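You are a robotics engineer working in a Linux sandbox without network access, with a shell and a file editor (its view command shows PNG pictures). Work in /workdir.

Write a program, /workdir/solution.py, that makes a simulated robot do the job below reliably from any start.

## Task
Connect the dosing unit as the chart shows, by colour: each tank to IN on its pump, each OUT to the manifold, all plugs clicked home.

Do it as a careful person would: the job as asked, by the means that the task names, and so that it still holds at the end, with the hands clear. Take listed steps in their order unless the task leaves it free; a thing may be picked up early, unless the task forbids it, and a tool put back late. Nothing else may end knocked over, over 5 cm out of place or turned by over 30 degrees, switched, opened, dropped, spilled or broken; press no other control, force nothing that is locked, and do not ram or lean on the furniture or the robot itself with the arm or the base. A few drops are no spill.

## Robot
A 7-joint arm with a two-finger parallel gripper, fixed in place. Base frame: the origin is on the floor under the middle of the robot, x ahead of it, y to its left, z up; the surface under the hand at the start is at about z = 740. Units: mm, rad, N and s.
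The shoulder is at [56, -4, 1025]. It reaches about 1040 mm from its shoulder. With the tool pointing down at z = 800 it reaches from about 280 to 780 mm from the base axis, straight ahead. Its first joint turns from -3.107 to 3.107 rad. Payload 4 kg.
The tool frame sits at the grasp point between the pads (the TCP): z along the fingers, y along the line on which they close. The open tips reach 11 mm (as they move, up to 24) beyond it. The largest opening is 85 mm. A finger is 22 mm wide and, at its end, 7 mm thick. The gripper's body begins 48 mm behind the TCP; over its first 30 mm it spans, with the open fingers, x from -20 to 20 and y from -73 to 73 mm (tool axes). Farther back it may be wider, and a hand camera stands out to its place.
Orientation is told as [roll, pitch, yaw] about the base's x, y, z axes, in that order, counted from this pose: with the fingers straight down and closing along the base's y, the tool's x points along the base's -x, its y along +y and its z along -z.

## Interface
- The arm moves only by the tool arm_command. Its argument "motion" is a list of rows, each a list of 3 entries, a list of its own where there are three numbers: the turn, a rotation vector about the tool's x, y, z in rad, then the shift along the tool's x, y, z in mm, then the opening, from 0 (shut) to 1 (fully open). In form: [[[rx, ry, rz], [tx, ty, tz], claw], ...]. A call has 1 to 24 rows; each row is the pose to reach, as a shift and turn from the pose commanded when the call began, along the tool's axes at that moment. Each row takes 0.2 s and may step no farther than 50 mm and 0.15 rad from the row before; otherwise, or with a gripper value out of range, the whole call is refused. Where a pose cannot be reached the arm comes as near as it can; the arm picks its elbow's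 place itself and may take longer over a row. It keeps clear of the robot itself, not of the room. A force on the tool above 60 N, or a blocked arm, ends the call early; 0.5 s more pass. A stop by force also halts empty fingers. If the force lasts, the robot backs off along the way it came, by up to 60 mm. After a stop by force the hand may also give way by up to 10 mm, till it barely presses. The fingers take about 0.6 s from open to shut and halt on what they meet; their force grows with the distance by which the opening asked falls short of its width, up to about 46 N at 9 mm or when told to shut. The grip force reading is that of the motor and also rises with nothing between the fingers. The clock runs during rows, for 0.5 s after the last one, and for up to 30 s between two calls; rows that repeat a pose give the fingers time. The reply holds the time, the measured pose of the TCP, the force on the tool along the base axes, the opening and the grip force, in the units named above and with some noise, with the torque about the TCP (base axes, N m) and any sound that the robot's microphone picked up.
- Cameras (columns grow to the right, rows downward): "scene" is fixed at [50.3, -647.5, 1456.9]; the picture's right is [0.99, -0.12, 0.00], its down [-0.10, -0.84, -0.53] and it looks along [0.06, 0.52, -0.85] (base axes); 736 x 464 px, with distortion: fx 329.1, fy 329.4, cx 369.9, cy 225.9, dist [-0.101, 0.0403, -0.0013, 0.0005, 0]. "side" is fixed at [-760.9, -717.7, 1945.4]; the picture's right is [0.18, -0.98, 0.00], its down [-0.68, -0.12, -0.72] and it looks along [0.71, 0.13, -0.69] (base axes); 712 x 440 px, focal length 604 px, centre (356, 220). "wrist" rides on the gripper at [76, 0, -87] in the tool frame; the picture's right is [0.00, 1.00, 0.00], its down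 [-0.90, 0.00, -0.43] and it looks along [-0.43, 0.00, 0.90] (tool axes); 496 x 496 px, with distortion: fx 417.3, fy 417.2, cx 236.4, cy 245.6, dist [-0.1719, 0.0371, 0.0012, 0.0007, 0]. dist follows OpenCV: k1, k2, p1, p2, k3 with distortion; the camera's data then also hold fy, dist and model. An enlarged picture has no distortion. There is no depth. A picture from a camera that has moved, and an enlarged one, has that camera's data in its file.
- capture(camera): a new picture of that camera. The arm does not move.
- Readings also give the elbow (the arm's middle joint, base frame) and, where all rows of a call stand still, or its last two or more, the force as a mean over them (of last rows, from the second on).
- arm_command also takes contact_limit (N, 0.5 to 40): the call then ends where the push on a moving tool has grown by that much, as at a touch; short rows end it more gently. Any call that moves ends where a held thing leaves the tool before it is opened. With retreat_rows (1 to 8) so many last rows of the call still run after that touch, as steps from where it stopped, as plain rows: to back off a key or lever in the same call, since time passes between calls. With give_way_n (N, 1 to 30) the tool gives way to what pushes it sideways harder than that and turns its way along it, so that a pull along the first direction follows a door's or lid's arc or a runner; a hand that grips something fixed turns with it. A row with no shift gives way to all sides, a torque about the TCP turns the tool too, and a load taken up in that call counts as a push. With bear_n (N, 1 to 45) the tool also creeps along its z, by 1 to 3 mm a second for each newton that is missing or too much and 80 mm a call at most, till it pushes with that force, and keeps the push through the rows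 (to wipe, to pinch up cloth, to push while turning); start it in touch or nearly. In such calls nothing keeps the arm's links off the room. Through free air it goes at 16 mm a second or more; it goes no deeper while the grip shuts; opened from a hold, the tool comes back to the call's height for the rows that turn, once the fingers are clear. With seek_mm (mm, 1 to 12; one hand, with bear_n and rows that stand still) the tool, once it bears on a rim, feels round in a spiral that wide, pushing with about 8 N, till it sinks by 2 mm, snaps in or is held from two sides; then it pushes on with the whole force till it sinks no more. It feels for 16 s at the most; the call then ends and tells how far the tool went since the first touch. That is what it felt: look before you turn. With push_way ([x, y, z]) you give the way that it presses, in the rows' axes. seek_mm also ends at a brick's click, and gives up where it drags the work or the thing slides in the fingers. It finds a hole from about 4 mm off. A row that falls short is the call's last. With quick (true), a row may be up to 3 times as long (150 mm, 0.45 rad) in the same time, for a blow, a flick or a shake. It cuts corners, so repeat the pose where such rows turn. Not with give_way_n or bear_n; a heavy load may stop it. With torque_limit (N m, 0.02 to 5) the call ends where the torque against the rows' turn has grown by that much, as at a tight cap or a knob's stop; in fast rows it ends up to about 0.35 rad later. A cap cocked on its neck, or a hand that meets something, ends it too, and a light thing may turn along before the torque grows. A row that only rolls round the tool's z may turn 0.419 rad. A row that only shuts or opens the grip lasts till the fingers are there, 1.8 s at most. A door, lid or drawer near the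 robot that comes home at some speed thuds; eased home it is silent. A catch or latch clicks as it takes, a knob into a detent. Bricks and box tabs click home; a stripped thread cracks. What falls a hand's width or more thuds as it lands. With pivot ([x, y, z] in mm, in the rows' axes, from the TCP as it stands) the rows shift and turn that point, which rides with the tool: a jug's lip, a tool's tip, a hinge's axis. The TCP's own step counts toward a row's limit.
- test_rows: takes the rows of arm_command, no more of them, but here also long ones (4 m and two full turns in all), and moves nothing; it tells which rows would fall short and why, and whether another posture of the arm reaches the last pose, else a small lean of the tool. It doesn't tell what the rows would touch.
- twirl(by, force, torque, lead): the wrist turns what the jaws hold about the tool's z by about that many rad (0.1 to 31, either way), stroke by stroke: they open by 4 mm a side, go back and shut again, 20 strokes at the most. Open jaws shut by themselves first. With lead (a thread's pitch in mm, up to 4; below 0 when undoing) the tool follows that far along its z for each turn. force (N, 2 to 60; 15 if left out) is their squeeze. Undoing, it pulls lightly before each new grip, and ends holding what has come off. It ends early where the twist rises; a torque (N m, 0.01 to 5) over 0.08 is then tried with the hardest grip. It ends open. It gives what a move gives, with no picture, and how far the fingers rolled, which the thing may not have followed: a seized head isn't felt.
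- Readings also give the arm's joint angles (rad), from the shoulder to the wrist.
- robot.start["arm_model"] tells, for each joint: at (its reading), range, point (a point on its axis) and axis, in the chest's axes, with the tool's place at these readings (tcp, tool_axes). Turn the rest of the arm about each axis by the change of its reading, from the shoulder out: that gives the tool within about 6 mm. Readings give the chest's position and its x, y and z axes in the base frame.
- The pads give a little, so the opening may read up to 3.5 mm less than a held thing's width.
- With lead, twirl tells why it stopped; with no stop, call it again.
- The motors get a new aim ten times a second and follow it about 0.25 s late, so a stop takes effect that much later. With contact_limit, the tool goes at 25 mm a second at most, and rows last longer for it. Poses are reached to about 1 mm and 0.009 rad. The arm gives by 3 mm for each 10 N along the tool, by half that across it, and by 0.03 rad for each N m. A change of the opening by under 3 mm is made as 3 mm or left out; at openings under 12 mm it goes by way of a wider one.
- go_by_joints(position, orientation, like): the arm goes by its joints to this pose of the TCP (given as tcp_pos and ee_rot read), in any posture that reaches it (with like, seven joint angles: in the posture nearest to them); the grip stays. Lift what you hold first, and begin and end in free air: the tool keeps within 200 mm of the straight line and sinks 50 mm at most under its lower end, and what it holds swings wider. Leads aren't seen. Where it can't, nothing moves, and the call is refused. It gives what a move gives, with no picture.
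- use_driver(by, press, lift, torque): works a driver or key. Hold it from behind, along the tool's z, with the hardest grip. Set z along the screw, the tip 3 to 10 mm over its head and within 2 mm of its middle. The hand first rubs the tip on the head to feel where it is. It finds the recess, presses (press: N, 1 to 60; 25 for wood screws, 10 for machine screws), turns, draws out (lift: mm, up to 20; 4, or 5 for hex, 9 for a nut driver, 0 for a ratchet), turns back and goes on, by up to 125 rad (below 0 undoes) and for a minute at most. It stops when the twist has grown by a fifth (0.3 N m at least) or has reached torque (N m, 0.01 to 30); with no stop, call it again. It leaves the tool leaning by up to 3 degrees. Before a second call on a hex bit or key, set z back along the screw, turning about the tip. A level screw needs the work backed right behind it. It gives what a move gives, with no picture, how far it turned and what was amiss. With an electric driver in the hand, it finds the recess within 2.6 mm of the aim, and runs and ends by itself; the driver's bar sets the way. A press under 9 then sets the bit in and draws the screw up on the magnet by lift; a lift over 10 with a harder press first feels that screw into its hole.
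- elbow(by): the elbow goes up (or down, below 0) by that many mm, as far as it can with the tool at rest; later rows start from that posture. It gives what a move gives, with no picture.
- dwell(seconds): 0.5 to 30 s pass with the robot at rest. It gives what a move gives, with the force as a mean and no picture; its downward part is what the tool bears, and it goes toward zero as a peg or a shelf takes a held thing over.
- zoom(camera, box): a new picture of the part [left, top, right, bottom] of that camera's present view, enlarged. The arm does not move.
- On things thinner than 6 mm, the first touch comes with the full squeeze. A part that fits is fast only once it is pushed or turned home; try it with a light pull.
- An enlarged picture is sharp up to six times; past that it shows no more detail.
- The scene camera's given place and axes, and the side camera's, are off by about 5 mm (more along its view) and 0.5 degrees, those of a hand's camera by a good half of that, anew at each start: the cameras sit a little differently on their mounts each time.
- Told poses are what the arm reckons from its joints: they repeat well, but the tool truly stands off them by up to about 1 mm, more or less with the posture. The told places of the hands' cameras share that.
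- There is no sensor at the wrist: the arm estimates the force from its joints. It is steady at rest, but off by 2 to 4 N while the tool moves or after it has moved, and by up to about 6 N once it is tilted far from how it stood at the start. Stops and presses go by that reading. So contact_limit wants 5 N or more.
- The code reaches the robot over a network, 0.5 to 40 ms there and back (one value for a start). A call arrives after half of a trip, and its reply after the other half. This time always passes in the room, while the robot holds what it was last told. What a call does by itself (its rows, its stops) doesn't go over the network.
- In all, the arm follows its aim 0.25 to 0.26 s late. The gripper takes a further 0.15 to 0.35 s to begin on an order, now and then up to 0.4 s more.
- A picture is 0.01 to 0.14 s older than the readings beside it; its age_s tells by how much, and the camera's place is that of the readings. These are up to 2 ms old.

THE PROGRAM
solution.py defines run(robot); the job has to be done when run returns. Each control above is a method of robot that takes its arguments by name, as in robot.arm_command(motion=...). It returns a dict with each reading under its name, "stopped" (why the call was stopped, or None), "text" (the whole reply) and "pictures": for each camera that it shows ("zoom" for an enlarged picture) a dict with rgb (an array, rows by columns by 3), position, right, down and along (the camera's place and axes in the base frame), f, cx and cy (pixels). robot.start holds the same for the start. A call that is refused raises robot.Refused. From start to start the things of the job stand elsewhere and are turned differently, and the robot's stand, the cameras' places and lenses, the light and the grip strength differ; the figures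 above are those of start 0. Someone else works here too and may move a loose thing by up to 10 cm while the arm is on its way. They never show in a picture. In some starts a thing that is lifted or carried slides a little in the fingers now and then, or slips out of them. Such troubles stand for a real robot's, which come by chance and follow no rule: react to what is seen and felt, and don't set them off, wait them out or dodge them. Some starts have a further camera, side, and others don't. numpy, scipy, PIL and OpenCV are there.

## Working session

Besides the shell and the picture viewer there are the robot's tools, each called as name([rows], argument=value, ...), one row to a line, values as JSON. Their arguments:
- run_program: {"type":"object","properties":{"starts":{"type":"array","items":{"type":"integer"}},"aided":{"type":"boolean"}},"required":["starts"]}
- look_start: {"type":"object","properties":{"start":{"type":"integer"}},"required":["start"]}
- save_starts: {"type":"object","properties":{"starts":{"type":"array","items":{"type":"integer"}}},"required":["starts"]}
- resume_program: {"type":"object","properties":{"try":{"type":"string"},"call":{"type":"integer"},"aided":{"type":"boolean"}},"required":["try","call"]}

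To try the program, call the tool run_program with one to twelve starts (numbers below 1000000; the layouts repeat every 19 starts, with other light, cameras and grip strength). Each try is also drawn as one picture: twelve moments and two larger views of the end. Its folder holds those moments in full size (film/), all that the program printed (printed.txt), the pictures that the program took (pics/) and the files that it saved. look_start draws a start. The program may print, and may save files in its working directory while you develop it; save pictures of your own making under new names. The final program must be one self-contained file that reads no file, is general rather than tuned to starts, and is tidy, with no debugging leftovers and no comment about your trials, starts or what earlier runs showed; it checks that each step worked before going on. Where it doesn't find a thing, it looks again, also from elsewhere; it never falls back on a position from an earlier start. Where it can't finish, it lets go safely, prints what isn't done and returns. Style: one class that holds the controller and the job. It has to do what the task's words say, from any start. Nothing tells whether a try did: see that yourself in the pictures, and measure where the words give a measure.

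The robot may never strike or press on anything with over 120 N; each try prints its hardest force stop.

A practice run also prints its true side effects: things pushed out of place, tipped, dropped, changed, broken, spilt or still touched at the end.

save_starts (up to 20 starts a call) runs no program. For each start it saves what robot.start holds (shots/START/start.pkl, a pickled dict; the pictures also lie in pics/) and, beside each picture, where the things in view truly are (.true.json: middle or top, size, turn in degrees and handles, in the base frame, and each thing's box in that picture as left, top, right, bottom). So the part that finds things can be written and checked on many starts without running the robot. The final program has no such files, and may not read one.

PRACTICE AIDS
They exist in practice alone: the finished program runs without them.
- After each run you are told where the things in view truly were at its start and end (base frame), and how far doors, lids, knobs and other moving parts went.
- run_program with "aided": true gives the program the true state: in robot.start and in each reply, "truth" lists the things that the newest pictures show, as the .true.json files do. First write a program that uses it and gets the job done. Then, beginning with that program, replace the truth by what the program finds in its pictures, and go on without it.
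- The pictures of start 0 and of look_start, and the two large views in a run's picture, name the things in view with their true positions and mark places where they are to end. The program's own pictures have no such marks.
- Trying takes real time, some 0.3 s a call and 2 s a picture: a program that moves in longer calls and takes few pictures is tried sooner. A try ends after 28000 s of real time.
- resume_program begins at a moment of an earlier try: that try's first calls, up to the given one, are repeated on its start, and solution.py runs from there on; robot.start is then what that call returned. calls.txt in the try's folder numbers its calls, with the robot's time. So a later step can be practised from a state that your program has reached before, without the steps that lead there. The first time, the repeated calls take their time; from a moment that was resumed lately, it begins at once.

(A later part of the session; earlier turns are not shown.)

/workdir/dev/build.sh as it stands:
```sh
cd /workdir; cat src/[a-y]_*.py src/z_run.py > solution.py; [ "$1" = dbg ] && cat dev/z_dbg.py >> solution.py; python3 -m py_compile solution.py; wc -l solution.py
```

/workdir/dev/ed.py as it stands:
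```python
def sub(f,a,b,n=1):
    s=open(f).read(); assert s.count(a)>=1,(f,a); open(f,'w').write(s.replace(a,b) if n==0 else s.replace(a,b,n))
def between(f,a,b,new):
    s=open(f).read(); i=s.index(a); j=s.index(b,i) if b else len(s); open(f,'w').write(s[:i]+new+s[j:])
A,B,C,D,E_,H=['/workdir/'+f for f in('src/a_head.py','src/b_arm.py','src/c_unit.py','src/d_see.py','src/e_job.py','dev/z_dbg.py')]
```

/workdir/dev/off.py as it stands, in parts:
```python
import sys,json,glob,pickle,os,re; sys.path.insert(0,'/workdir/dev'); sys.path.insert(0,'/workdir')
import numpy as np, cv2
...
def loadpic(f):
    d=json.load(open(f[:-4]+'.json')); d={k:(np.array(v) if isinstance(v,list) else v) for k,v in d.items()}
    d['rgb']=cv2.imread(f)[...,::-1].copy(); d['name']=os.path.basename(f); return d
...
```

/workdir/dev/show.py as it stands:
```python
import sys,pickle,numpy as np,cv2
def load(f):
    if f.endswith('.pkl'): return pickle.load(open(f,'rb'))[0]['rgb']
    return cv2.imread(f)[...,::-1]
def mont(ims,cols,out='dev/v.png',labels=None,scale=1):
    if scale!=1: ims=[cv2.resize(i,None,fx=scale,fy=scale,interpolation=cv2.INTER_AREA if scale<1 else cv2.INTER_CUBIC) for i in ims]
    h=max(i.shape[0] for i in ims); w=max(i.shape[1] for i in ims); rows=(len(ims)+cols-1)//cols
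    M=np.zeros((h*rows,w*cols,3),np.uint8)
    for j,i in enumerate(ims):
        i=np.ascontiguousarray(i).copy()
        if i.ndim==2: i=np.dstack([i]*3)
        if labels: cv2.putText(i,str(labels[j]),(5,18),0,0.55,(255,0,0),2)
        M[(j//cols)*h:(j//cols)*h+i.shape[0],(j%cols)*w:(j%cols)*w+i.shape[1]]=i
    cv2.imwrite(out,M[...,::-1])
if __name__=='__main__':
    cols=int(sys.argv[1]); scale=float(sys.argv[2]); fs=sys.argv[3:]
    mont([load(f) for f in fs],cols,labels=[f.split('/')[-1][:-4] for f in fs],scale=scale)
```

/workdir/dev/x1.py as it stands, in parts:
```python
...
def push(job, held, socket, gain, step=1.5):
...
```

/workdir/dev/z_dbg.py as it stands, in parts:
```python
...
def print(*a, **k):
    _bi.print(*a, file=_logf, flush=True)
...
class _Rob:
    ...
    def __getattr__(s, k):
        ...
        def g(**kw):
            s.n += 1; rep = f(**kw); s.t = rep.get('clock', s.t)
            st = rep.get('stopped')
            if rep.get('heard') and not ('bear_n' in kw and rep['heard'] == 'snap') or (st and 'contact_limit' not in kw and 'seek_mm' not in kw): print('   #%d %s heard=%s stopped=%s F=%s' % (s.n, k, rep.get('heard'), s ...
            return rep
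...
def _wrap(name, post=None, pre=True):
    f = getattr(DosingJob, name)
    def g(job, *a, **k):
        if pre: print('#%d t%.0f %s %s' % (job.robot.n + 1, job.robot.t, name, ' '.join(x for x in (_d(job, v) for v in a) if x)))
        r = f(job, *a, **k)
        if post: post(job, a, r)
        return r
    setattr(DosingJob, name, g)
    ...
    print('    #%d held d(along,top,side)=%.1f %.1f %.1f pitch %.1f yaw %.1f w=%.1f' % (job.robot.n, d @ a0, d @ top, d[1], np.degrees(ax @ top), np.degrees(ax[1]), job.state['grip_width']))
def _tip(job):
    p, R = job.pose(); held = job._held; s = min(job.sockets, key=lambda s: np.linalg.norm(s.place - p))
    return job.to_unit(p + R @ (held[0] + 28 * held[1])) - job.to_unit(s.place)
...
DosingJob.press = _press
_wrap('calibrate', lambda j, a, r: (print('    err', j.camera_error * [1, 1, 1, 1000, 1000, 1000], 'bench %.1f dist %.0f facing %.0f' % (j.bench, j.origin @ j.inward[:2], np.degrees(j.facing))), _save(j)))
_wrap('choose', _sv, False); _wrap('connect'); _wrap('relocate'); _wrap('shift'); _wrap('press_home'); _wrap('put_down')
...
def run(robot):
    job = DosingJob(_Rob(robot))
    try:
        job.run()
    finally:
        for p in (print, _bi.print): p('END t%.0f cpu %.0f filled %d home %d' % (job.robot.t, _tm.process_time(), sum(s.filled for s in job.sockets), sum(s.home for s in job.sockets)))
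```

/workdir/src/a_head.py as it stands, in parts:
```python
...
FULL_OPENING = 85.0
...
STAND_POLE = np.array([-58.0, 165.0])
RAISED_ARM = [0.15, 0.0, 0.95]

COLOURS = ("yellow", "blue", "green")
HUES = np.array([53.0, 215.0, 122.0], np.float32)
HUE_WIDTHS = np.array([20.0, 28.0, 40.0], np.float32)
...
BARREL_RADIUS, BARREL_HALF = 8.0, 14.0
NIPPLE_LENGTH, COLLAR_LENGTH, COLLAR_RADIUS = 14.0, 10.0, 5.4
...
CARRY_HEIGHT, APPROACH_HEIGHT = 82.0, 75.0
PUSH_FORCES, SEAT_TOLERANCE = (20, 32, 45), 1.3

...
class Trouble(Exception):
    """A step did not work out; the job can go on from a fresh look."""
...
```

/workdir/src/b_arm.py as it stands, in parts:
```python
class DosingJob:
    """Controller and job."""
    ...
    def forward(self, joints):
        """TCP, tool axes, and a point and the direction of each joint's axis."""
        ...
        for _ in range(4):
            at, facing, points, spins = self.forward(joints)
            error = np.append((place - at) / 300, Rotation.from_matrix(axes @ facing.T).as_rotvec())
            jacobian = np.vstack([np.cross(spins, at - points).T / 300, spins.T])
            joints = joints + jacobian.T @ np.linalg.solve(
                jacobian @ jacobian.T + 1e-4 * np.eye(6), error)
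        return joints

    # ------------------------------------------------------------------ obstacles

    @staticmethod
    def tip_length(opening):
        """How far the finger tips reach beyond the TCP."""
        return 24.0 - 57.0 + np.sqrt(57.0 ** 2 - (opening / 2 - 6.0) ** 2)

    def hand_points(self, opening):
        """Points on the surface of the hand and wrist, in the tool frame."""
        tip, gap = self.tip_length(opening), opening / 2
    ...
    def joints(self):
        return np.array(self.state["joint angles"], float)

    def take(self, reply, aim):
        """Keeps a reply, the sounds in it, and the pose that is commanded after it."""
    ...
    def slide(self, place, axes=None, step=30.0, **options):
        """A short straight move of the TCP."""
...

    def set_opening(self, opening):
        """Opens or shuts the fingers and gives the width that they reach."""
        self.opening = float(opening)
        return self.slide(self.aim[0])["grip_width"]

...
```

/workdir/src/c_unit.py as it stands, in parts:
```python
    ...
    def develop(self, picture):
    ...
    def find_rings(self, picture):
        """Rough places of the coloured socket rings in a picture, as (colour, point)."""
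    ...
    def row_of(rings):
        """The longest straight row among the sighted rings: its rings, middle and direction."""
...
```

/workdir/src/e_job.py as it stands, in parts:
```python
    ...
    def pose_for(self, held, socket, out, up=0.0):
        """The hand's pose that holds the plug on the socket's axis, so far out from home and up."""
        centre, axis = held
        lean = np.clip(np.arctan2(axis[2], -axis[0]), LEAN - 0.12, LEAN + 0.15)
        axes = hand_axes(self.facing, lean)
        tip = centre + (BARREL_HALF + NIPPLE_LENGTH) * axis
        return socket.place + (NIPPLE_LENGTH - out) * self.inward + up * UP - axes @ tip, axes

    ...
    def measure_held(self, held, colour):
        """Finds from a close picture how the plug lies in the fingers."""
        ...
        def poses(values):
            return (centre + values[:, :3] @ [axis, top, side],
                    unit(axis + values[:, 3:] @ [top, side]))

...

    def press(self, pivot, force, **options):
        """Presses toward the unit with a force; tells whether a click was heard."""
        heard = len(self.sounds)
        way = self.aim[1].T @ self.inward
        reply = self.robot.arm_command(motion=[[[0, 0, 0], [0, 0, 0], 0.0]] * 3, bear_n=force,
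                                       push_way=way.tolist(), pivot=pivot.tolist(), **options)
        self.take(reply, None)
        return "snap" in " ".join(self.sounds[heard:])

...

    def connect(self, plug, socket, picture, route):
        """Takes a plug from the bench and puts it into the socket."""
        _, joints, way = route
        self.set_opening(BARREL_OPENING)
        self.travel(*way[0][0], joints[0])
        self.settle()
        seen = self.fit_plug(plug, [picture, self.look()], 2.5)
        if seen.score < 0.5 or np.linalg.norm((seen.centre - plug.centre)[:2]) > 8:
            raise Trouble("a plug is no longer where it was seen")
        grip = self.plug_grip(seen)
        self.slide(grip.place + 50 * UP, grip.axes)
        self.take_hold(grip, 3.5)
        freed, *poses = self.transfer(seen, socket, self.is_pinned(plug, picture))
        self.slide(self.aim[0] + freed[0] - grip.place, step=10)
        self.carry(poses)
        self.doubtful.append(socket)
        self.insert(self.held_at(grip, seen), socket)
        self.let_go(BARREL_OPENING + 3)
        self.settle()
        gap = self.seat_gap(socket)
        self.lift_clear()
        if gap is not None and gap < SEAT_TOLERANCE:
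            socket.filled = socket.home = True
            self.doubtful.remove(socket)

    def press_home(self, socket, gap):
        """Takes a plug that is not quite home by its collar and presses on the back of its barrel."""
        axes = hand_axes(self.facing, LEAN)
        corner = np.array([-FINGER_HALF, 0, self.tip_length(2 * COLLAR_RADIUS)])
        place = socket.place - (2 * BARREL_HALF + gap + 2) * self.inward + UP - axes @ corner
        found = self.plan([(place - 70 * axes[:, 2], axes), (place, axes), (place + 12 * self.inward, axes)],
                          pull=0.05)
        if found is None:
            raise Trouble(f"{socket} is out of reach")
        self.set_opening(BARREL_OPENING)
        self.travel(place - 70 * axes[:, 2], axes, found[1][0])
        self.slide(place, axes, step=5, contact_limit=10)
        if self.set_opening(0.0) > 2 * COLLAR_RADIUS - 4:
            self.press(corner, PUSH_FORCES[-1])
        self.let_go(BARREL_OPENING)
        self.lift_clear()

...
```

```bash
cd /workdir
python3 - <<'E'
import sys; sys.path.insert(0,'/workdir/dev')
from ed import *
sub(A,"PUSH_FORCES, SEAT_TOLERANCE = (20, 32, 45), 1.3","PUSH_FORCES, SEAT_TOLERANCE = (10, 15, 20, 25, 30, 35, 40, 45), 1.3\nROCKING = np.array([0.04, 0.0, 0.02])")
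sub(B,"""    # ------------------------------------------------------------------ obstacles
""","""    def loaded(self, pose, point, force):
        \"\"\"The pose to command so that the yielding arm stands at the given one while it exerts a
        force at a point of the tool frame.\"\"\"
        place, axes = pose
        at, _, points, spins = self.forward(self.joints())
        jacobian = np.vstack([np.cross(spins, at - points).T, spins.T])
        give = JOINT_GIVE * jacobian @ jacobian.T
        give[:3, :3] += axes @ np.diag(TOOL_GIVE) @ axes.T
        give[3:, 3:] += TWIST_GIVE * np.eye(3)
        offset = give @ np.append(force, np.cross(axes @ point, force))
        return place + offset[:3], cv2.Rodrigues(offset[3:])[0] @ axes

    # ------------------------------------------------------------------ obstacles
""")
sub(A,"""RAISED_ARM = [0.15, 0.0, 0.95]
""","""RAISED_ARM = [0.15, 0.0, 0.95]
# How the arm yields: its joints (rad per N mm), the tool along its axes (mm per N) and about them.
JOINT_GIVE, TOOL_GIVE, TWIST_GIVE = 1e-6, (0.2, 0.2, 0.3), 2.5e-5
""")
sub(B,"""    def set_opening(self, opening):""","""    def drive(self, poses):
        \"\"\"Commands the poses, one a row, however far the hand falls short of them.\"\"\"
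        start, facing = self.aim
        rows = [[Rotation.from_matrix(facing.T @ axes).as_rotvec().tolist(), (facing.T @ (place - start)).tolist(),
                 self.opening / FULL_OPENING] for place, axes in poses]
        if self.take(self.robot.arm_command(motion=rows), None)["stopped"]:
            raise Trouble(f"a push stopped: {self.state['stopped']}")
        self.aim = poses[-1]

    def set_opening(self, opening):""")
between(E_,"    def press(self, pivot","    def connect(",'''    def push(self, nose, home):
        """Pushes the plug straight on, ever harder and rocking it a little about its nose, till it
        clicks. Home is the hand's pose at the click. Gives how far the plug still stands out."""
        target, axes = home[0] + home[1] @ nose, home[1]
        heard, zero, trim = len(self.sounds), np.array(self.state["force"]), np.zeros(3)
        rocking = [ROCKING * [np.sin(a), 0, np.cos(a)] @ self.unit_axes.T for a in np.arange(8) * np.pi / 4]

        def out():
            place, facing = self.pose()
            return (target - place - facing @ nose) @ self.inward

        def pose(depth, force, tilt=np.zeros(3)):
            facing = cv2.Rodrigues(tilt)[0] @ axes
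            return self.loaded((target - depth * self.inward - facing @ nose, facing), nose, force)

        self.drive([pose(depth, np.zeros(3)) for depth in np.linspace(out(), NIPPLE_LENGTH / 2, 8)])
        for force in PUSH_FORCES:
            depth, load = max(out() - 1, -2), force * self.inward + trim
            self.drive([pose(depth, load, tilt) for tilt in rocking] + [pose(depth, load)] * 3)
            if "snap" in " ".join(self.sounds[heard:]) or (force > 12 and out() > NIPPLE_LENGTH - 3):
                break
            felt = self.state["force"] - zero
            trim += 0.5 * (felt - (felt @ self.inward) * self.inward)
        self.drive([pose(out(), share * load) for share in (0.75, 0.5, 0.25, 0.0)])
        return out()

    def insert(self, nominal, socket):
        """Brings the held plug into the socket, trying beside the aim if it meets the rim."""
        for miss in ((0, 0), (0, 0), (0, 2), (0, -2), (2, 0), (-2, 0)):
            held = self.measure_held(nominal, socket.colour)
            place, axes = self.pose_for(held, socket, 0)
            place = place + self.unit_axes[:, [0, 2]] @ miss
            self.slide(place - (NIPPLE_LENGTH + 16) * self.inward, axes, step=10)
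            self.slide(place - (NIPPLE_LENGTH + 5) * self.inward, axes, step=4)
            nose = held[0] + (BARREL_HALF + 0.7 * NIPPLE_LENGTH) * held[1]
            if self.push(nose, (place, axes)) < NIPPLE_LENGTH - 3:
                return
            self.slide(self.aim[0] - 16 * self.inward, step=4)
            self.slide(*self.pose_for(held, socket, 42, 31), step=10)
        raise Trouble(f"the plug would not go into {socket}")

''')
sub(E_,"""            self.press(corner, PUSH_FORCES[-1])
""","""            self.push(corner + axes.T @ self.inward * (2 * BARREL_HALF + 0.7 * NIPPLE_LENGTH),
                      (place + (gap + 2) * self.inward, axes))
""")
between(H,"def _tip(job)","_wrap('calibrate'",'''_f_push, _f_drive = DosingJob.push, DosingJob.drive
_ROCK = ROCKING.copy(); _count = [0]
def _push(job, nose, home):
    global ROCKING
    job._push = nose, home, np.array(job.state['force']), []
    _count[0] += 1
    ROCKING = _ROCK * _MODES[(_count[0] + int(job.bench * 10)) % len(_MODES)]
    try: return _f_push(job, nose, home)
    finally: print('    #%d push rock=%.2f: %s' % (job.robot.n, ROCKING[0], ' | '.join(job._push[3])))
def _drive(job, poses):
    try: _f_drive(job, poses)
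    finally:
        nose, home, z, rec = job._push; p, R = job.pose(); d = (p + R @ nose - home[0] - home[1] @ nose) @ job.unit_axes; f = (job.state['force'] - z) @ job.unit_axes
        rec.append('%.1f(%.1f,%.1f) F%.0f(%.0f,%.0f)%s' % (d[1], d[0], d[2], f[1], f[0], f[2], ' SNAP' if job.state.get('heard') else ''))
DosingJob.push, DosingJob.drive = _push, _drive
_MODES = (0, 1)
_f_connect = DosingJob.connect; _nconn = [0]; _LIMIT = 4
def _connect(job, *a):
    _nconn[0] += 1
    if _nconn[0] > _LIMIT: raise SystemExit
    return _f_connect(job, *a)
DosingJob.connect = _connect
''')
sub(H,"""rep.get('heard') and not ('bear_n' in kw and rep['heard'] == 'snap')""","""rep.get('heard') not in (None, '', 'snap')""")
sub(H,"""        job.run()
""","""        job.run()
    except SystemExit: pass
""")
E
sh dev/build.sh dbg; python3 - <<'E'
import sys; sys.path.insert(0,'/workdir/dev')
from off import *
job,fs=load('runs/010_start43',0); print(len(fs))
rings=[]
for f in fs:
    p=job.develop(loadpic(f)); r=job.find_rings(p); rings+=r
    row,m,d=job.row_of(rings)
    print(os.path.basename(f),len(r),''.join('ybg'[c] for c,_ in row))
print([(c,p.round()) for c,p in row])
E
```

```text
1583 solution.py
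19
003_wrist.png 8 yybbggyg
007_wrist.png 7 yybbggybg
010_wrist.png 4 yyybbggybg
014_wrist.png 1 yyybbggybg
018_wrist.png 0 yyybbggybg
022_wrist.png 1 yyybbggybg
025_wrist.png 10 yyybbggybg
029_wrist.png 7 yyybbggybg
033_wrist.png 4 yyybbggybg
037_wrist.png 2 yyybbggybg
041_wrist.png 0 yyybbggybg
045_wrist.png 0 yyybbggybg
048_wrist.png 6 yyybbggybg
052_wrist.png 7 yyybbggybg
056_wrist.png 2 yyybbggybg
060_wrist.png 2 yyybbggybg
064_wrist.png 0 yyybbggybg
068_wrist.png 0 yyybbggybg
072_wrist.png 0 yyybbggybg
[(0, array([156., 782., 785.])), (0, array([352., 584., 785.])), (0, array([385., 550., 785.])), (1, array([418., 517., 785.])), (1, array([451., 483., 785.])), (2, array([484., 450., 785.])), (2, array([518., 417., 785.])), (0, array([582., 351., 785.])), (1, array([621., 312., 785.])), (2, array([660., 273., 785.]))]
```

run_program(starts=[1,2,3,4,6,7,8,9])

```text
start 1: the program ran to its end; ended at 678 s after 393 calls; force stops 0; side effects: none; picture: runs/012_start1/film.png
truly, at the start (base frame, mm): blue hose middle [252.0, 224.0, 744.0]; blue hose plug middle [361.0, 294.0, 748.0], turned -78.0 degrees; blue hose plug middle [381.0, 206.0, 748.0], turned -77.0 degrees; yellow hose middle [340.0, 40.0, 744.0]; yellow hose plug middle [463.0, 70.0, 748.0], turned -97.0 degrees; yellow hose plug middle [458.0, -20.0, 748.0], turned -98.0 degrees; green hose middle [319.0, -72.0, 744.0]; green hose plug middle [457.0, -83.0, 748.0], turned -114.0 degrees; green hose plug middle [382.0, -195.0, 748.0], turned -133.0 degrees; yellow hose middle [360.0, -162.0, 747.0]; yellow hose plug middle [489.0, -128.0, 748.0], turned -95.0 degrees; yellow hose plug middle [473.0, -226.0, 749.0], turned -97.0 degrees; green hose middle [343.0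, -252.0, 745.0]; green hose plug middle [463.0, -280.0, 748.0], turned -124.0 degrees; green hose plug middle [438.0, -340.0, 748.0], turned -115.0 degrees; blue hose middle [366.0, -522.0, 744.0]
truly, at the end (base frame, mm): blue hose middle [252.0, 224.0, 744.0]; blue hose plug middle [361.0, 294.0, 748.0], turned -78.0 degrees; blue hose plug middle [381.0, 206.0, 748.0], turned -77.0 degrees; yellow hose middle [448.0, 157.0, 767.0]; yellow hose plug middle [548.0, 295.0, 785.0], turned -90.0 degrees; yellow hose plug middle [548.0, 18.0, 785.0], turned -91.0 degrees; green hose middle [230.0, -262.0, 743.0]; green hose plug middle [338.0, -157.0, 748.0], turned -63.0 degrees; green hose plug middle [355.0, -323.0, 748.0], turned -91.0 degrees; yellow hose middle [452.0, -155.0, 763.0]; yellow hose plug middle [546.0, -30.0, 785.0], turned -89.0 degrees; yellow hose plug middle [547.0, -309.0, 785.0], turned -92.0 degrees; green hose middle [412.0, -256.0, 747.0]; green hose plug middle [537.0, -279.0, 748.0], turned -126.0 degrees; green hose plug middle [489.0, -370.0, 748.0], turned -126.0 degrees; blue hose middle [366.0, -522.0, 744.0]
END t678 cpu 33 filled 4 home 4

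start 2: the program ran to its end; ended at 392 s after 259 calls; force stops 0; side effects: none; picture: runs/012_start2/film.png
truly, at the start (base frame, mm): blue hose middle [16.0, 446.0, 743.0]; blue hose plug middle [96.0, 549.0, 748.0], turned -58.0 degrees; blue hose plug middle [143.0, 472.0, 748.0], turned -58.0 degrees; yellow hose middle [200.0, 354.0, 744.0]; yellow hose plug middle [254.0, 472.0, 748.0], turned -45.0 degrees; yellow hose plug middle [318.0, 408.0, 748.0], turned -45.0 degrees; green hose middle [199.0, 442.0, 746.0]; green hose plug middle [273.0, 553.0, 748.0], turned -58.0 degrees; green hose plug middle [321.0, 476.0, 748.0], turned -58.0 degrees; yellow hose middle [331.0, 317.0, 744.0]; yellow hose plug middle [435.0, 395.0, 748.0], turned -74.0 degrees; yellow hose plug middle [461.0, 308.0, 748.0], turned -74.0 degrees; green hose middle [432.0, 204.0, 746.0]; green hose plug middle [528.0, 301.0, 748.0], turned -63.0 degrees; green hose plug middle [565.0, 192.0, 749.0], turned -75.0 degrees; blue hose middle [525.0, 161.0, 744.0]
truly, at the end (base frame, mm): blue hose middle [16.0, 446.0, 743.0]; blue hose plug middle [96.0, 549.0, 748.0], turned -58.0 degrees; blue hose plug middle [142.0, 473.0, 748.0], turned -57.0 degrees; yellow hose middle [206.0, 569.0, 765.0]; yellow hose plug middle [179.0, 737.0, 785.0], turned -44.0 degrees; yellow hose plug middle [375.0, 541.0, 785.0], turned -46.0 degrees; green hose middle [198.0, 467.0, 752.0]; green hose plug middle [234.0, 594.0, 748.0], turned -32.0 degrees; green hose plug middle [255.0, 561.0, 750.0], turned -14.0 degrees; yellow hose middle [437.0, 338.0, 769.0]; yellow hose plug middle [409.0, 508.0, 785.0], turned -44.0 degrees; yellow hose plug middle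 [607.0, 310.0, 786.0], turned -45.0 degrees; green hose middle [432.0, 204.0, 746.0]; green hose plug middle [528.0, 301.0, 748.0], turned -63.0 degrees; green hose plug middle [565.0, 192.0, 749.0], turned -75.0 degrees; blue hose middle [525.0, 161.0, 744.0]
END t392 cpu 20 filled 4 home 4

start 3: the program ran to its end; ended at 321 s after 209 calls; force stops 0; side effects: none; picture: runs/012_start3/film.png
truly, at the start (base frame, mm): blue hose middle [282.0, 283.0, 743.0]; blue hose plug middle [399.0, 340.0, 748.0], turned -84.0 degrees; blue hose plug middle [408.0, 251.0, 748.0], turned -84.0 degrees; yellow hose middle [388.0, 166.0, 744.0]; yellow hose plug middle [508.0, 216.0, 748.0], turned -88.0 degrees; yellow hose plug middle [512.0, 126.0, 748.0], turned -88.0 degrees; green hose middle [361.0, 125.0, 746.0]; green hose plug middle [484.0, 162.0, 748.0], turned -93.0 degrees; green hose plug middle [482.0, 79.0, 748.0], turned -91.0 degrees; yellow hose middle [419.0, 29.0, 744.0]; yellow hose plug middle [556.0, 27.0, 748.0], turned -122.0 degrees; yellow hose plug middle [509.0, -50.0, 748.0], turned -122.0 degrees; green hose middle [376.0, -187.0, 744.0]; green hose plug middle [475.0, -103.0, 748.0], turned -70.0 degrees; green hose plug middle [506.0, -187.0, 748.0], turned -70.0 degrees; blue hose middle [390.0, -312.0, 744.0]
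truly, at the end (base frame, mm): blue hose middle [283.0, 286.0, 744.0]; blue hose plug middle [399.0, 340.0, 748.0], turned -84.0 degrees; blue hose plug middle [408.0, 272.0, 748.0], turned -76.0 degrees; yellow hose middle [499.0, 305.0, 763.0]; yellow hose plug middle [598.0, 445.0, 785.0], turned -90.0 degrees; yellow hose plug middle [598.0, 168.0, 785.0], turned -91.0 degrees; green hose middle [393.0, 198.0, 746.0]; green hose plug middle [532.0, 257.0, 749.0], turned -89.0 degrees; green hose plug middle [482.0, 79.0, 748.0], turned -121.0 degrees; yellow hose middle [500.0, -26.0, 768.0]; yellow hose plug middle [598.0, 120.0, 785.0], turned -89.0 degrees; yellow hose plug middle [598.0, -160.0, 785.0], turned -90.0 degrees; green hose middle [376.0, -187.0, 744.0]; green hose plug middle [475.0, -102.0, 748.0], turned -70.0 degrees; green hose plug middle [506.0, -187.0, 748.0], turned -70.0 degrees; blue hose middle [390.0, -312.0, 744.0]
END t321 cpu 15 filled 4 home 4

start 4: the program ran to its end; ended at 323 s after 197 calls; force stops 0; side effects: none; picture: runs/012_start4/film.png
truly, at the start (base frame, mm): blue hose middle [93.0, 304.0, 739.0]; blue hose plug middle [141.0, 426.0, 748.0], turned -40.0 degrees; blue hose plug middle [197.0, 372.0, 749.0], turned -36.0 degrees; yellow hose middle [184.0, 380.0, 744.0]; yellow hose plug middle [253.0, 490.0, 748.0], turned -52.0 degrees; yellow hose plug middle [309.0, 419.0, 748.0], turned -53.0 degrees; green hose middle [283.0, 317.0, 744.0]; green hose plug middle [377.0, 393.0, 748.0], turned -73.0 degrees; green hose plug middle [412.0, 337.0, 748.0], turned -64.0 degrees; yellow hose middle [424.0, 146.0, 744.0]; yellow hose plug middle [444.0, 274.0, 748.0], turned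 -29.0 degrees; yellow hose plug middle [523.0, 230.0, 748.0], turned -29.0 degrees; green hose middle [543.0, 48.0, 744.0]; green hose plug middle [553.0, 178.0, 748.0], turned -24.0 degrees; green hose plug middle [635.0, 140.0, 748.0], turned -24.0 degrees; blue hose middle [634.0, -36.0, 744.0]
truly, at the end (base frame, mm): blue hose middle [93.0, 304.0, 739.0]; blue hose plug middle [141.0, 426.0, 748.0], turned -40.0 degrees; blue hose plug middle [197.0, 372.0, 749.0], turned -36.0 degrees; yellow hose middle [184.0, 380.0, 744.0]; yellow hose plug middle [253.0, 490.0, 748.0], turned -52.0 degrees; yellow hose plug middle [309.0, 419.0, 748.0], turned -53.0 degrees; green hose middle [408.0, 369.0, 767.0]; green hose plug middle [377.0, 539.0, 785.0], turned -45.0 degrees; green hose plug middle [579.0, 338.0, 785.0], turned -46.0 degrees; yellow hose middle [400.0, 304.0, 755.0]; yellow hose plug middle [479.0, 437.0, 785.0], turned -45.0 degrees; yellow hose plug middle [536.0, 245.0, 748.0], turned -90.0 degrees; green hose middle [543.0, 48.0, 744.0]; green hose plug middle [553.0, 178.0, 748.0], turned -24.0 degrees; green hose plug middle [635.0, 140.0, 748.0], turned -24.0 degrees; blue hose middle [634.0, -36.0, 744.0]
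END t323 cpu 14 filled 3 home 3

start 6: the program ran to its end; ended at 316 s after 205 calls; force stops 0; side effects: none; picture: runs/012_start6/film.png
truly, at the start (base frame, mm): blue hose middle [120.0, 406.0, 745.0]; blue hose plug middle [171.0, 524.0, 748.0], turned -43.0 degrees; blue hose plug middle [229.0, 473.0, 749.0], turned -38.0 degrees; yellow hose middle [207.0, 477.0, 744.0]; yellow hose plug middle [240.0, 602.0, 748.0], turned -35.0 degrees; yellow hose plug middle [314.0, 551.0, 748.0], turned -35.0 degrees; green hose middle [338.0, 202.0, 746.0]; green hose plug middle [373.0, 324.0, 748.0], turned -33.0 degrees; green hose plug middle [421.0, 294.0, 748.0], turned -23.0 degrees; yellow hose middle [397.0, 224.0, 744.0]; yellow hose plug middle [452.0, 348.0, 748.0], turned -44.0 degrees; yellow hose plug middle [521.0, 266.0, 748.0], turned -48.0 degrees; green hose middle [493.0, 100.0, 744.0]; green hose plug middle [546.0, 219.0, 748.0], turned -44.0 degrees; green hose plug middle [610.0, 156.0, 748.0], turned -44.0 degrees; blue hose middle [532.0, -64.0, 743.0]
truly, at the end (base frame, mm): blue hose middle [120.0, 406.0, 745.0]; blue hose plug middle [171.0, 524.0, 748.0], turned -43.0 degrees; blue hose plug middle [229.0, 473.0, 749.0], turned -38.0 degrees; yellow hose middle [207.0, 477.0, 744.0]; yellow hose plug middle [240.0, 602.0, 748.0], turned -35.0 degrees; yellow hose plug middle [314.0, 551.0, 748.0], turned -35.0 degrees; green hose middle [371.0, 404.0, 772.0]; green hose plug middle [342.0, 574.0, 785.0], turned -44.0 degrees; green hose plug middle [543.0, 373.0, 785.0], turned -47.0 degrees; yellow hose middle [398.0, 327.0, 754.0]; yellow hose plug middle [444.0, 473.0, 785.0], turned -45.0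 degrees; yellow hose plug middle [552.0, 282.0, 748.0], turned -87.0 degrees; green hose middle [491.0, 99.0, 744.0]; green hose plug middle [544.0, 216.0, 748.0], turned -46.0 degrees; green hose plug middle [610.0, 156.0, 748.0], turned -44.0 degrees; blue hose middle [532.0, -64.0, 743.0]
END t316 cpu 13 filled 3 home 3

start 7: the program ran to its end; ended at 300 s after 201 calls; force stops 0; side effects: none; picture: runs/012_start7/film.png
truly, at the start (base frame, mm): blue hose middle [59.0, 498.0, 746.0]; blue hose plug middle [74.0, 627.0, 748.0], turned -25.0 degrees; blue hose plug middle [130.0, 597.0, 749.0], turned -16.0 degrees; yellow hose middle [65.0, 532.0, 748.0]; yellow hose plug middle [142.0, 640.0, 749.0], turned -54.0 degrees; yellow hose plug middle [190.0, 559.0, 748.0], turned -57.0 degrees; green hose middle [241.0, 329.0, 744.0]; green hose plug middle [288.0, 450.0, 748.0], turned -41.0 degrees; green hose plug middle [356.0, 390.0, 748.0], turned -40.0 degrees; yellow hose middle [323.0, 315.0, 746.0]; yellow hose plug middle [348.0, 441.0, 748.0], turned -31.0 degrees; yellow hose plug middle [424.0, 398.0, 748.0], turned -31.0 degrees; green hose middle [375.0, 174.0, 744.0]; green hose plug middle [391.0, 303.0, 748.0], turned -27.0 degrees; green hose plug middle [471.0, 262.0, 748.0], turned -27.0 degrees; blue hose middle [557.0, 112.0, 744.0]
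truly, at the end (base frame, mm): blue hose middle [59.0, 498.0, 746.0]; blue hose plug middle [74.0, 627.0, 748.0], turned -25.0 degrees; blue hose plug middle [130.0, 597.0, 749.0], turned -16.0 degrees; yellow hose middle [65.0, 532.0, 748.0]; yellow hose plug middle [142.0, 640.0, 749.0], turned -54.0 degrees; yellow hose plug middle [190.0, 559.0, 748.0], turned -57.0 degrees; green hose middle [266.0, 511.0, 767.0]; green hose plug middle [236.0, 681.0, 785.0], turned -45.0 degrees; green hose plug middle [437.0, 479.0, 785.0], turned -46.0 degrees; yellow hose middle [366.0, 409.0, 771.0]; yellow hose plug middle [338.0, 579.0, 785.0], turned -45.0 degrees; yellow hose plug middle [536.0, 380.0, 786.0], turned -45.0 degrees; green hose middle [375.0, 174.0, 744.0]; green hose plug middle [391.0, 303.0, 748.0], turned -27.0 degrees; green hose plug middle [471.0, 262.0, 748.0], turned -27.0 degrees; blue hose middle [557.0, 112.0, 744.0]
END t300 cpu 13 filled 4 home 4

start 8: the program ran to its end; ended at 475 s after 292 calls; force stops 0; side effects: none; picture: runs/012_start8/film.png
truly, at the start (base frame, mm): blue hose middle [340.0, 343.0, 744.0]; blue hose plug middle [468.0, 321.0, 748.0], turned -120.0 degrees; blue hose plug middle [423.0, 243.0, 748.0], turned -120.0 degrees; yellow hose middle [385.0, 27.0, 744.0]; yellow hose plug middle [518.0, 55.0, 748.0], turned -97.0 degrees; yellow hose plug middle [493.0, -34.0, 748.0], turned -96.0 degrees; green hose middle [368.0, 62.0, 746.0]; green hose plug middle [492.0, 100.0, 748.0], turned -93.0 degrees; green hose plug middle [489.0, 13.0, 748.0], turned -93.0 degrees; yellow hose middle [313.0, -203.0, 745.0]; yellow hose plug middle [401.0, -109.0, 748.0], turned -63.0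 degrees; yellow hose plug middle [438.0, -182.0, 749.0], turned -59.0 degrees; green hose middle [324.0, -245.0, 746.0]; green hose plug middle [458.0, -256.0, 748.0], turned -116.0 degrees; green hose plug middle [401.0, -358.0, 748.0], turned -126.0 degrees; blue hose middle [319.0, -520.0, 744.0]
truly, at the end (base frame, mm): blue hose middle [340.0, 343.0, 744.0]; blue hose plug middle [468.0, 321.0, 748.0], turned -120.0 degrees; blue hose plug middle [423.0, 243.0, 748.0], turned -120.0 degrees; yellow hose middle [449.0, 156.0, 764.0]; yellow hose plug middle [548.0, 295.0, 785.0], turned -90.0 degrees; yellow hose plug middle [548.0, 18.0, 785.0], turned -90.0 degrees; green hose middle [408.0, 139.0, 748.0]; green hose plug middle [519.0, 106.0, 748.0], turned -126.0 degrees; green hose plug middle [516.0, 71.0, 749.0], turned -109.0 degrees; yellow hose middle [450.0, -168.0, 764.0]; yellow hose plug middle [548.0, -30.0, 785.0], turned -90.0 degrees; yellow hose plug middle [548.0, -310.0, 786.0], turned -90.0 degrees; green hose middle [388.0, -168.0, 748.0]; green hose plug middle [459.0, -282.0, 748.0], turned -166.0 degrees; green hose plug middle [367.0, -293.0, 748.0], turned -166.0 degrees; blue hose middle [319.0, -520.0, 744.0]
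END t475 cpu 19 filled 4 home 4

start 9: the program ran to its end; ended at 411 s after 228 calls; force stops 0; side effects: none; picture: runs/012_start9/film.png
truly, at the start (base frame, mm): blue hose middle [254.0, 406.0, 744.0]; blue hose plug middle [382.0, 385.0, 748.0], turned -120.0 degrees; blue hose plug middle [337.0, 307.0, 748.0], turned -120.0 degrees; yellow hose middle [381.0, 201.0, 744.0]; yellow hose plug middle [470.0, 296.0, 748.0], turned -63.0 degrees; yellow hose plug middle [510.0, 216.0, 748.0], turned -63.0 degrees; green hose middle [302.0, 60.0, 746.0]; green hose plug middle [422.0, 115.0, 748.0], turned -84.0 degrees; green hose plug middle [426.0, 24.0, 748.0], turned -86.0 degrees; yellow hose middle [359.0, -11.0, 744.0]; yellow hose plug middle [436.0, 100.0, 748.0], turned -57.0 degrees; yellow hose plug middle [499.0, -19.0, 748.0], turned -74.0 degrees; green hose middle [372.0, -141.0, 744.0]; green hose plug middle [501.0, -152.0, 748.0], turned -115.0 degrees; green hose plug middle [463.0, -234.0, 748.0], turned -115.0 degrees; blue hose middle [306.0, -389.0, 744.0]
truly, at the end (base frame, mm): blue hose middle [254.0, 406.0, 744.0]; blue hose plug middle [382.0, 385.0, 748.0], turned -120.0 degrees; blue hose plug middle [337.0, 307.0, 748.0], turned -120.0 degrees; yellow hose middle [381.0, 201.0, 744.0]; yellow hose plug middle [470.0, 296.0, 748.0], turned -63.0 degrees; yellow hose plug middle [510.0, 216.0, 748.0], turned -63.0 degrees; green hose middle [449.0, 72.0, 769.0]; green hose plug middle [548.0, 215.0, 785.0], turned -89.0 degrees; green hose plug middle [548.0, -70.0, 785.0], turned -90.0 degrees; yellow hose middle [449.0, -70.0, 767.0]; yellow hose plug middle [548.0, 70.0, 785.0], turned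 -89.0 degrees; yellow hose plug middle [548.0, -210.0, 785.0], turned -91.0 degrees; green hose middle [372.0, -141.0, 744.0]; green hose plug middle [502.0, -152.0, 748.0], turned -115.0 degrees; green hose plug middle [463.0, -234.0, 748.0], turned -115.0 degrees; blue hose middle [306.0, -389.0, 744.0]
END t412 cpu 17 filled 4 home 4
```

```bash
cd /workdir; for d in runs/012*; do echo $d; grep -h -E "push rock|gap |press_home|Trying|stopped" $d/log.txt | sed -E 's/\([^)]*\) F/ F/g; s/^ *//' | cut -c1-230; done
```

```text
runs/012_start1
#96 push rock=0.00: 9.7 F5(-1,2) | 8.7 F9(-1,-0) | 5.0 F10(-2,-2) | 4.2 F19(-1,0) | 3.5 F24(-1,-0) | -1.3 F24(0,-3) SNAP | -1.3 F2(-3,-4)
#100 gap yellow IN -0.4
#136 push rock=0.04: 9.6 F4(-1,-1) | 5.5 F5(-2,-3) | 3.3 F13(-0,-1) | 0.8 F15(-3,-2) | -1.4 F20(3,-1) SNAP | -1.4 F-2(-1,-4)
#140 gap yellow tank 0.1
#174 push rock=0.00: 10.1 F5(0,1) | 6.5 F6(0,-3) | 4.8 F15(1,0) | 1.4 F16(-0,-3) SNAP | 1.2 F1(-1,-1)
#178 gap yellow OUT 1.4
#183 gap yellow OUT 0.8
#219 push rock=0.04: 8.5 F2(-2,1) | 5.3 F6(-2,0) | 3.1 F12(-1,0) | 1.9 F17(-0,0) | -0.7 F20(2,-2) | -3.3 F25(-0,-1) SNAP | -3.3 F-1(-1,-1)
#223 gap yellow manifold -0.2
Trying again: the fingers came down on something.
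runs/012_start2
#68 push rock=0.04: 8.9 F4(1,-0) | 6.9 F8(-0,-1) | 3.5 F9(-1,-2) | 2.6 F18(1,-1) | 1.7 F22(-1,0) | -1.2 F23(0,-3) SNAP | -2.5 F-2(-1,-4)
#72 gap yellow IN 1.6
#77 gap yellow IN 1.2
#136 push rock=0.00: 8.2 F1(1,2) | 6.8 F7(-1,0) | 3.2 F10(-1,1) | 2.3 F19(-0,2) | 1.4 F25(1,-0) | 1.3 F31(1,0) | -2.6 F29(-1,-3) SNAP | -2.8 F1(1,-1)
#140 gap yellow tank -1.4
#176 push rock=0.04: 9.4 F4(1,2) | 7.2 F8(1,0) | 4.2 F10(-1,-1) | 2.9 F18(-0,-0) | 2.2 F23(1,0) | -1.2 F21(1,-2) SNAP | -2.0 F-2(0,-1)
#180 gap yellow OUT 0.7
#218 push rock=0.00: 7.5 F2(0,-0) | 5.8 F10(1,0) | 2.6 F11(0,-1) | 1.8 F20(-1,2) | 1.4 F27(0,2) | 0.4 F29(1,-0) | -4.0 F27(-0,-4) SNAP | -4.1 F1(1,-2)
#222 gap yellow manifold -1.5
runs/012_start3
#71 push rock=0.00: 8.8 F4(-1,1) | 5.7 F6(-1,-2) | 4.0 F14(0,0) | 3.2 F20(0,0) | -0.7 F18(0,-3) SNAP | -0.7 F-1(-0,-1)
#75 gap yellow IN -0.4
#112 push rock=0.04: 8.2 F4(-1,0) | 3.8 F6(-5,-2) | 1.5 F14(-0,-1) | -0.2 F18(-1,-1) | -3.4 F20(-2,-3) SNAP | -3.4 F1(-3,-4)
#116 gap yellow tank -0.7
#156 push rock=0.00: 9.0 F4(-2,2) | 7.3 F9(-1,1) | 4.2 F10(-1,-1) | 3.2 F19(1,2) | 1.7 F23(0,1) | 1.7 F30(1,0) | -2.1 F28(1,-3) SNAP | -2.1 F-0(0,-0)
#160 gap yellow OUT -1.0
#196 push rock=0.04: 8.2 F3(1,1) | 4.2 F5(1,-3) | 2.2 F12(-0,-2) | 1.1 F19(0,-0) | -2.9 F17(0,-2) SNAP | -2.9 F-1(1,-3)
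#200 gap yellow manifold -0.3
runs/012_start4
#73 push rock=0.00: 10.1 F4(1,3) | 8.9 F8(0,-2) | 5.5 F10(-1,-1) | 4.8 F19(0,2) | 3.8 F22(2,1) | -0.3 F20(1,-2) SNAP | -0.3 F-1(1,-1)
#77 gap green IN -0.1
Trying again: a move was refused: it found no way there; nothing moved.
#143 push rock=0.04: 7.7 F4(2,0) | 3.9 F5(-2,-4) | 1.8 F14(2,0) | 0.1 F18(-1,-2) | -3.1 F21(-2,-3) SNAP | -3.1 F1(-1,-5)
#147 gap green tank -0.1
#184 push rock=0.00: 10.1 F6(-2,-0) | 7.0 F4(-0,-3) | 5.5 F13(-1,-2) | 4.4 F18(-1,0) | 0.3 F17(1,-3) SNAP | 0.3 F1(-1,-2)
#188 gap yellow OUT 0.2
runs/012_start6
#65 push rock=0.00: 11.4 F8(2,2) | 8.4 F7(2,-1) | 7.3 F15(0,0) | 6.7 F20(0,1) | 2.0 F17(-2,-2) SNAP | 1.9 F2(0,-1)
#69 gap green tank 0.8
#101 push rock=0.04: 8.0 F3(-1,2) | 3.3 F4(-2,-3) | 1.1 F15(-1,0) | -3.2 F14(-1,-1) SNAP | -3.3 F0(-2,-1)
#105 gap green IN -1.0
#162 push rock=0.00: 8.4 F3(0,3) | 5.4 F5(-2,-1) | 2.9 F10(-0,-1) | 0.0 F15(-1,-0) | -2.2 F19(-0,-1) SNAP | -2.2 F-1(-1,-3)
#166 gap yellow OUT -1.1
Trying again: a move was refused: it found no way there; nothing moved.
runs/012_start7
#67 push rock=0.04: 9.0 F5(1,2) | 7.2 F7(-2,0) | 4.1 F8(-0,-2) | 3.0 F19(-1,1) | 2.0 F23(0,-0) | -1.3 F22(0,-4) SNAP | -1.9 F-3(-1,-4)
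#71 gap green IN -0.1
#107 push rock=0.00: 9.0 F6(1,1) | 5.5 F7(-1,-1) | 4.2 F16(0,-0) | 3.3 F20(-0,0) | -0.8 F20(-2,-3) SNAP | -0.8 F3(-0,-1)
#111 gap green tank -0.4
#146 push rock=0.04: 9.3 F4(-0,2) | 7.3 F5(-0,-3) | 3.8 F10(0,-0) | 2.7 F18(2,2) | 2.1 F21(1,0) | -2.2 F21(-1,-1) SNAP | -2.3 F-1(1,1)
#150 gap yellow OUT -0.3
#187 push rock=0.00: 9.5 F6(0,3) | 8.6 F9(-0,2) | 5.4 F11(0,-0) | 4.6 F20(0,2) | 4.0 F24(1,1) | 3.2 F29(0,-0) | 3.1 F35(0,0) | -3.0 F30(0,-2) SNAP | -3.0 F1(1,2)
#191 gap yellow manifold -1.1
runs/012_start8
#81 push rock=0.04: 8.4 F5(1,1) | 4.5 F5(-1,-2) | 2.4 F13(1,-1) | 1.2 F19(1,-0) | -2.6 F18(-2,-1) SNAP | -2.6 F-1(-0,-2)
#85 gap yellow IN -0.4
#148 push rock=0.00: 9.5 F4(1,-1) | 8.1 F10(0,-1) | 5.1 F11(-1,-2) | 4.2 F20(1,1) | 1.3 F24(1,0) | 1.3 F32(1,2) | 1.1 F36(-0,0) | -3.2 F32(-2,-1) SNAP | -3.2 F0(-0,-0)
#152 gap yellow tank -0.3
#229 push rock=0.04: 9.6 F5(-0,1) | 5.9 F5(-1,-1) | 4.2 F13(-0,-1) | 2.9 F18(1,1) | -0.5 F20(-1,-2) SNAP | -0.6 F-0(0,-1)
#233 gap yellow OUT -0.4
#274 push rock=0.00: 8.4 F1(-2,1) | 7.2 F8(-2,-0) | 3.3 F9(0,-2) | 2.4 F19(-1,2) | 1.7 F23(-0,0) | 1.7 F29(-1,1) | 1.6 F33(-0,1) | -4.0 F31(0,-4) SNAP | -4.0 F0(-1,0)
#278 gap yellow manifold -1.4
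runs/012_start9
#81 push rock=0.04: 9.5 F6(-0,1) | 5.6 F5(1,-1) | 3.4 F13(1,2) | 1.4 F18(0,-0) | -1.7 F22(-2,-1) SNAP | -1.7 F1(-0,-1)
#85 gap yellow manifold -0.0
#121 push rock=0.00: 8.7 F4(-2,-1) | 7.3 F9(-1,-3) | 3.9 F8(1,-1) | 2.7 F17(-0,0) | 1.7 F23(-0,-0) | -2.1 F24(-0,-0) SNAP | -2.2 F-0(-2,-2)
#125 gap yellow OUT -1.2
#161 push rock=0.04: 8.1 F2(-0,0) | 4.7 F5(-0,-5) | 2.1 F11(-2,1) | 0.9 F19(0,2) | -1.5 F20(-0,-2) | -3.7 F24(-1,-2) SNAP | -3.8 F-1(-1,-3)
#165 gap green IN -0.1
#213 push rock=0.00: 10.4 F7(-0,-2) | 7.1 F5(0,-4) | 5.8 F14(-1,-1) | 4.8 F20(1,-0) | 0.3 F18(-1,-2) SNAP | 0.3 F1(-1,-5)
#217 gap green tank 1.5
#222 gap green tank 1.3
```

```bash
cd /workdir; python3 - <<'E'
import sys; sys.path.insert(0,'/workdir/dev')
from off import *
job,fs=load('runs/010_start43',0)
ims=[]
for f in (fs[1],fs[2],fs[7]):
    p=job.develop(loadpic(f)); ims.append(p['rgb']); 
for f in (fs[1],fs[2],fs[7]):
    p=job.develop(loadpic(f)); ims.append((np.dstack([p['tint'][0],p['tint'][2],p['tint'][1]])*255).astype(np.uint8))
mont(ims,3,scale=1)
E
```

```text
(no output)
```

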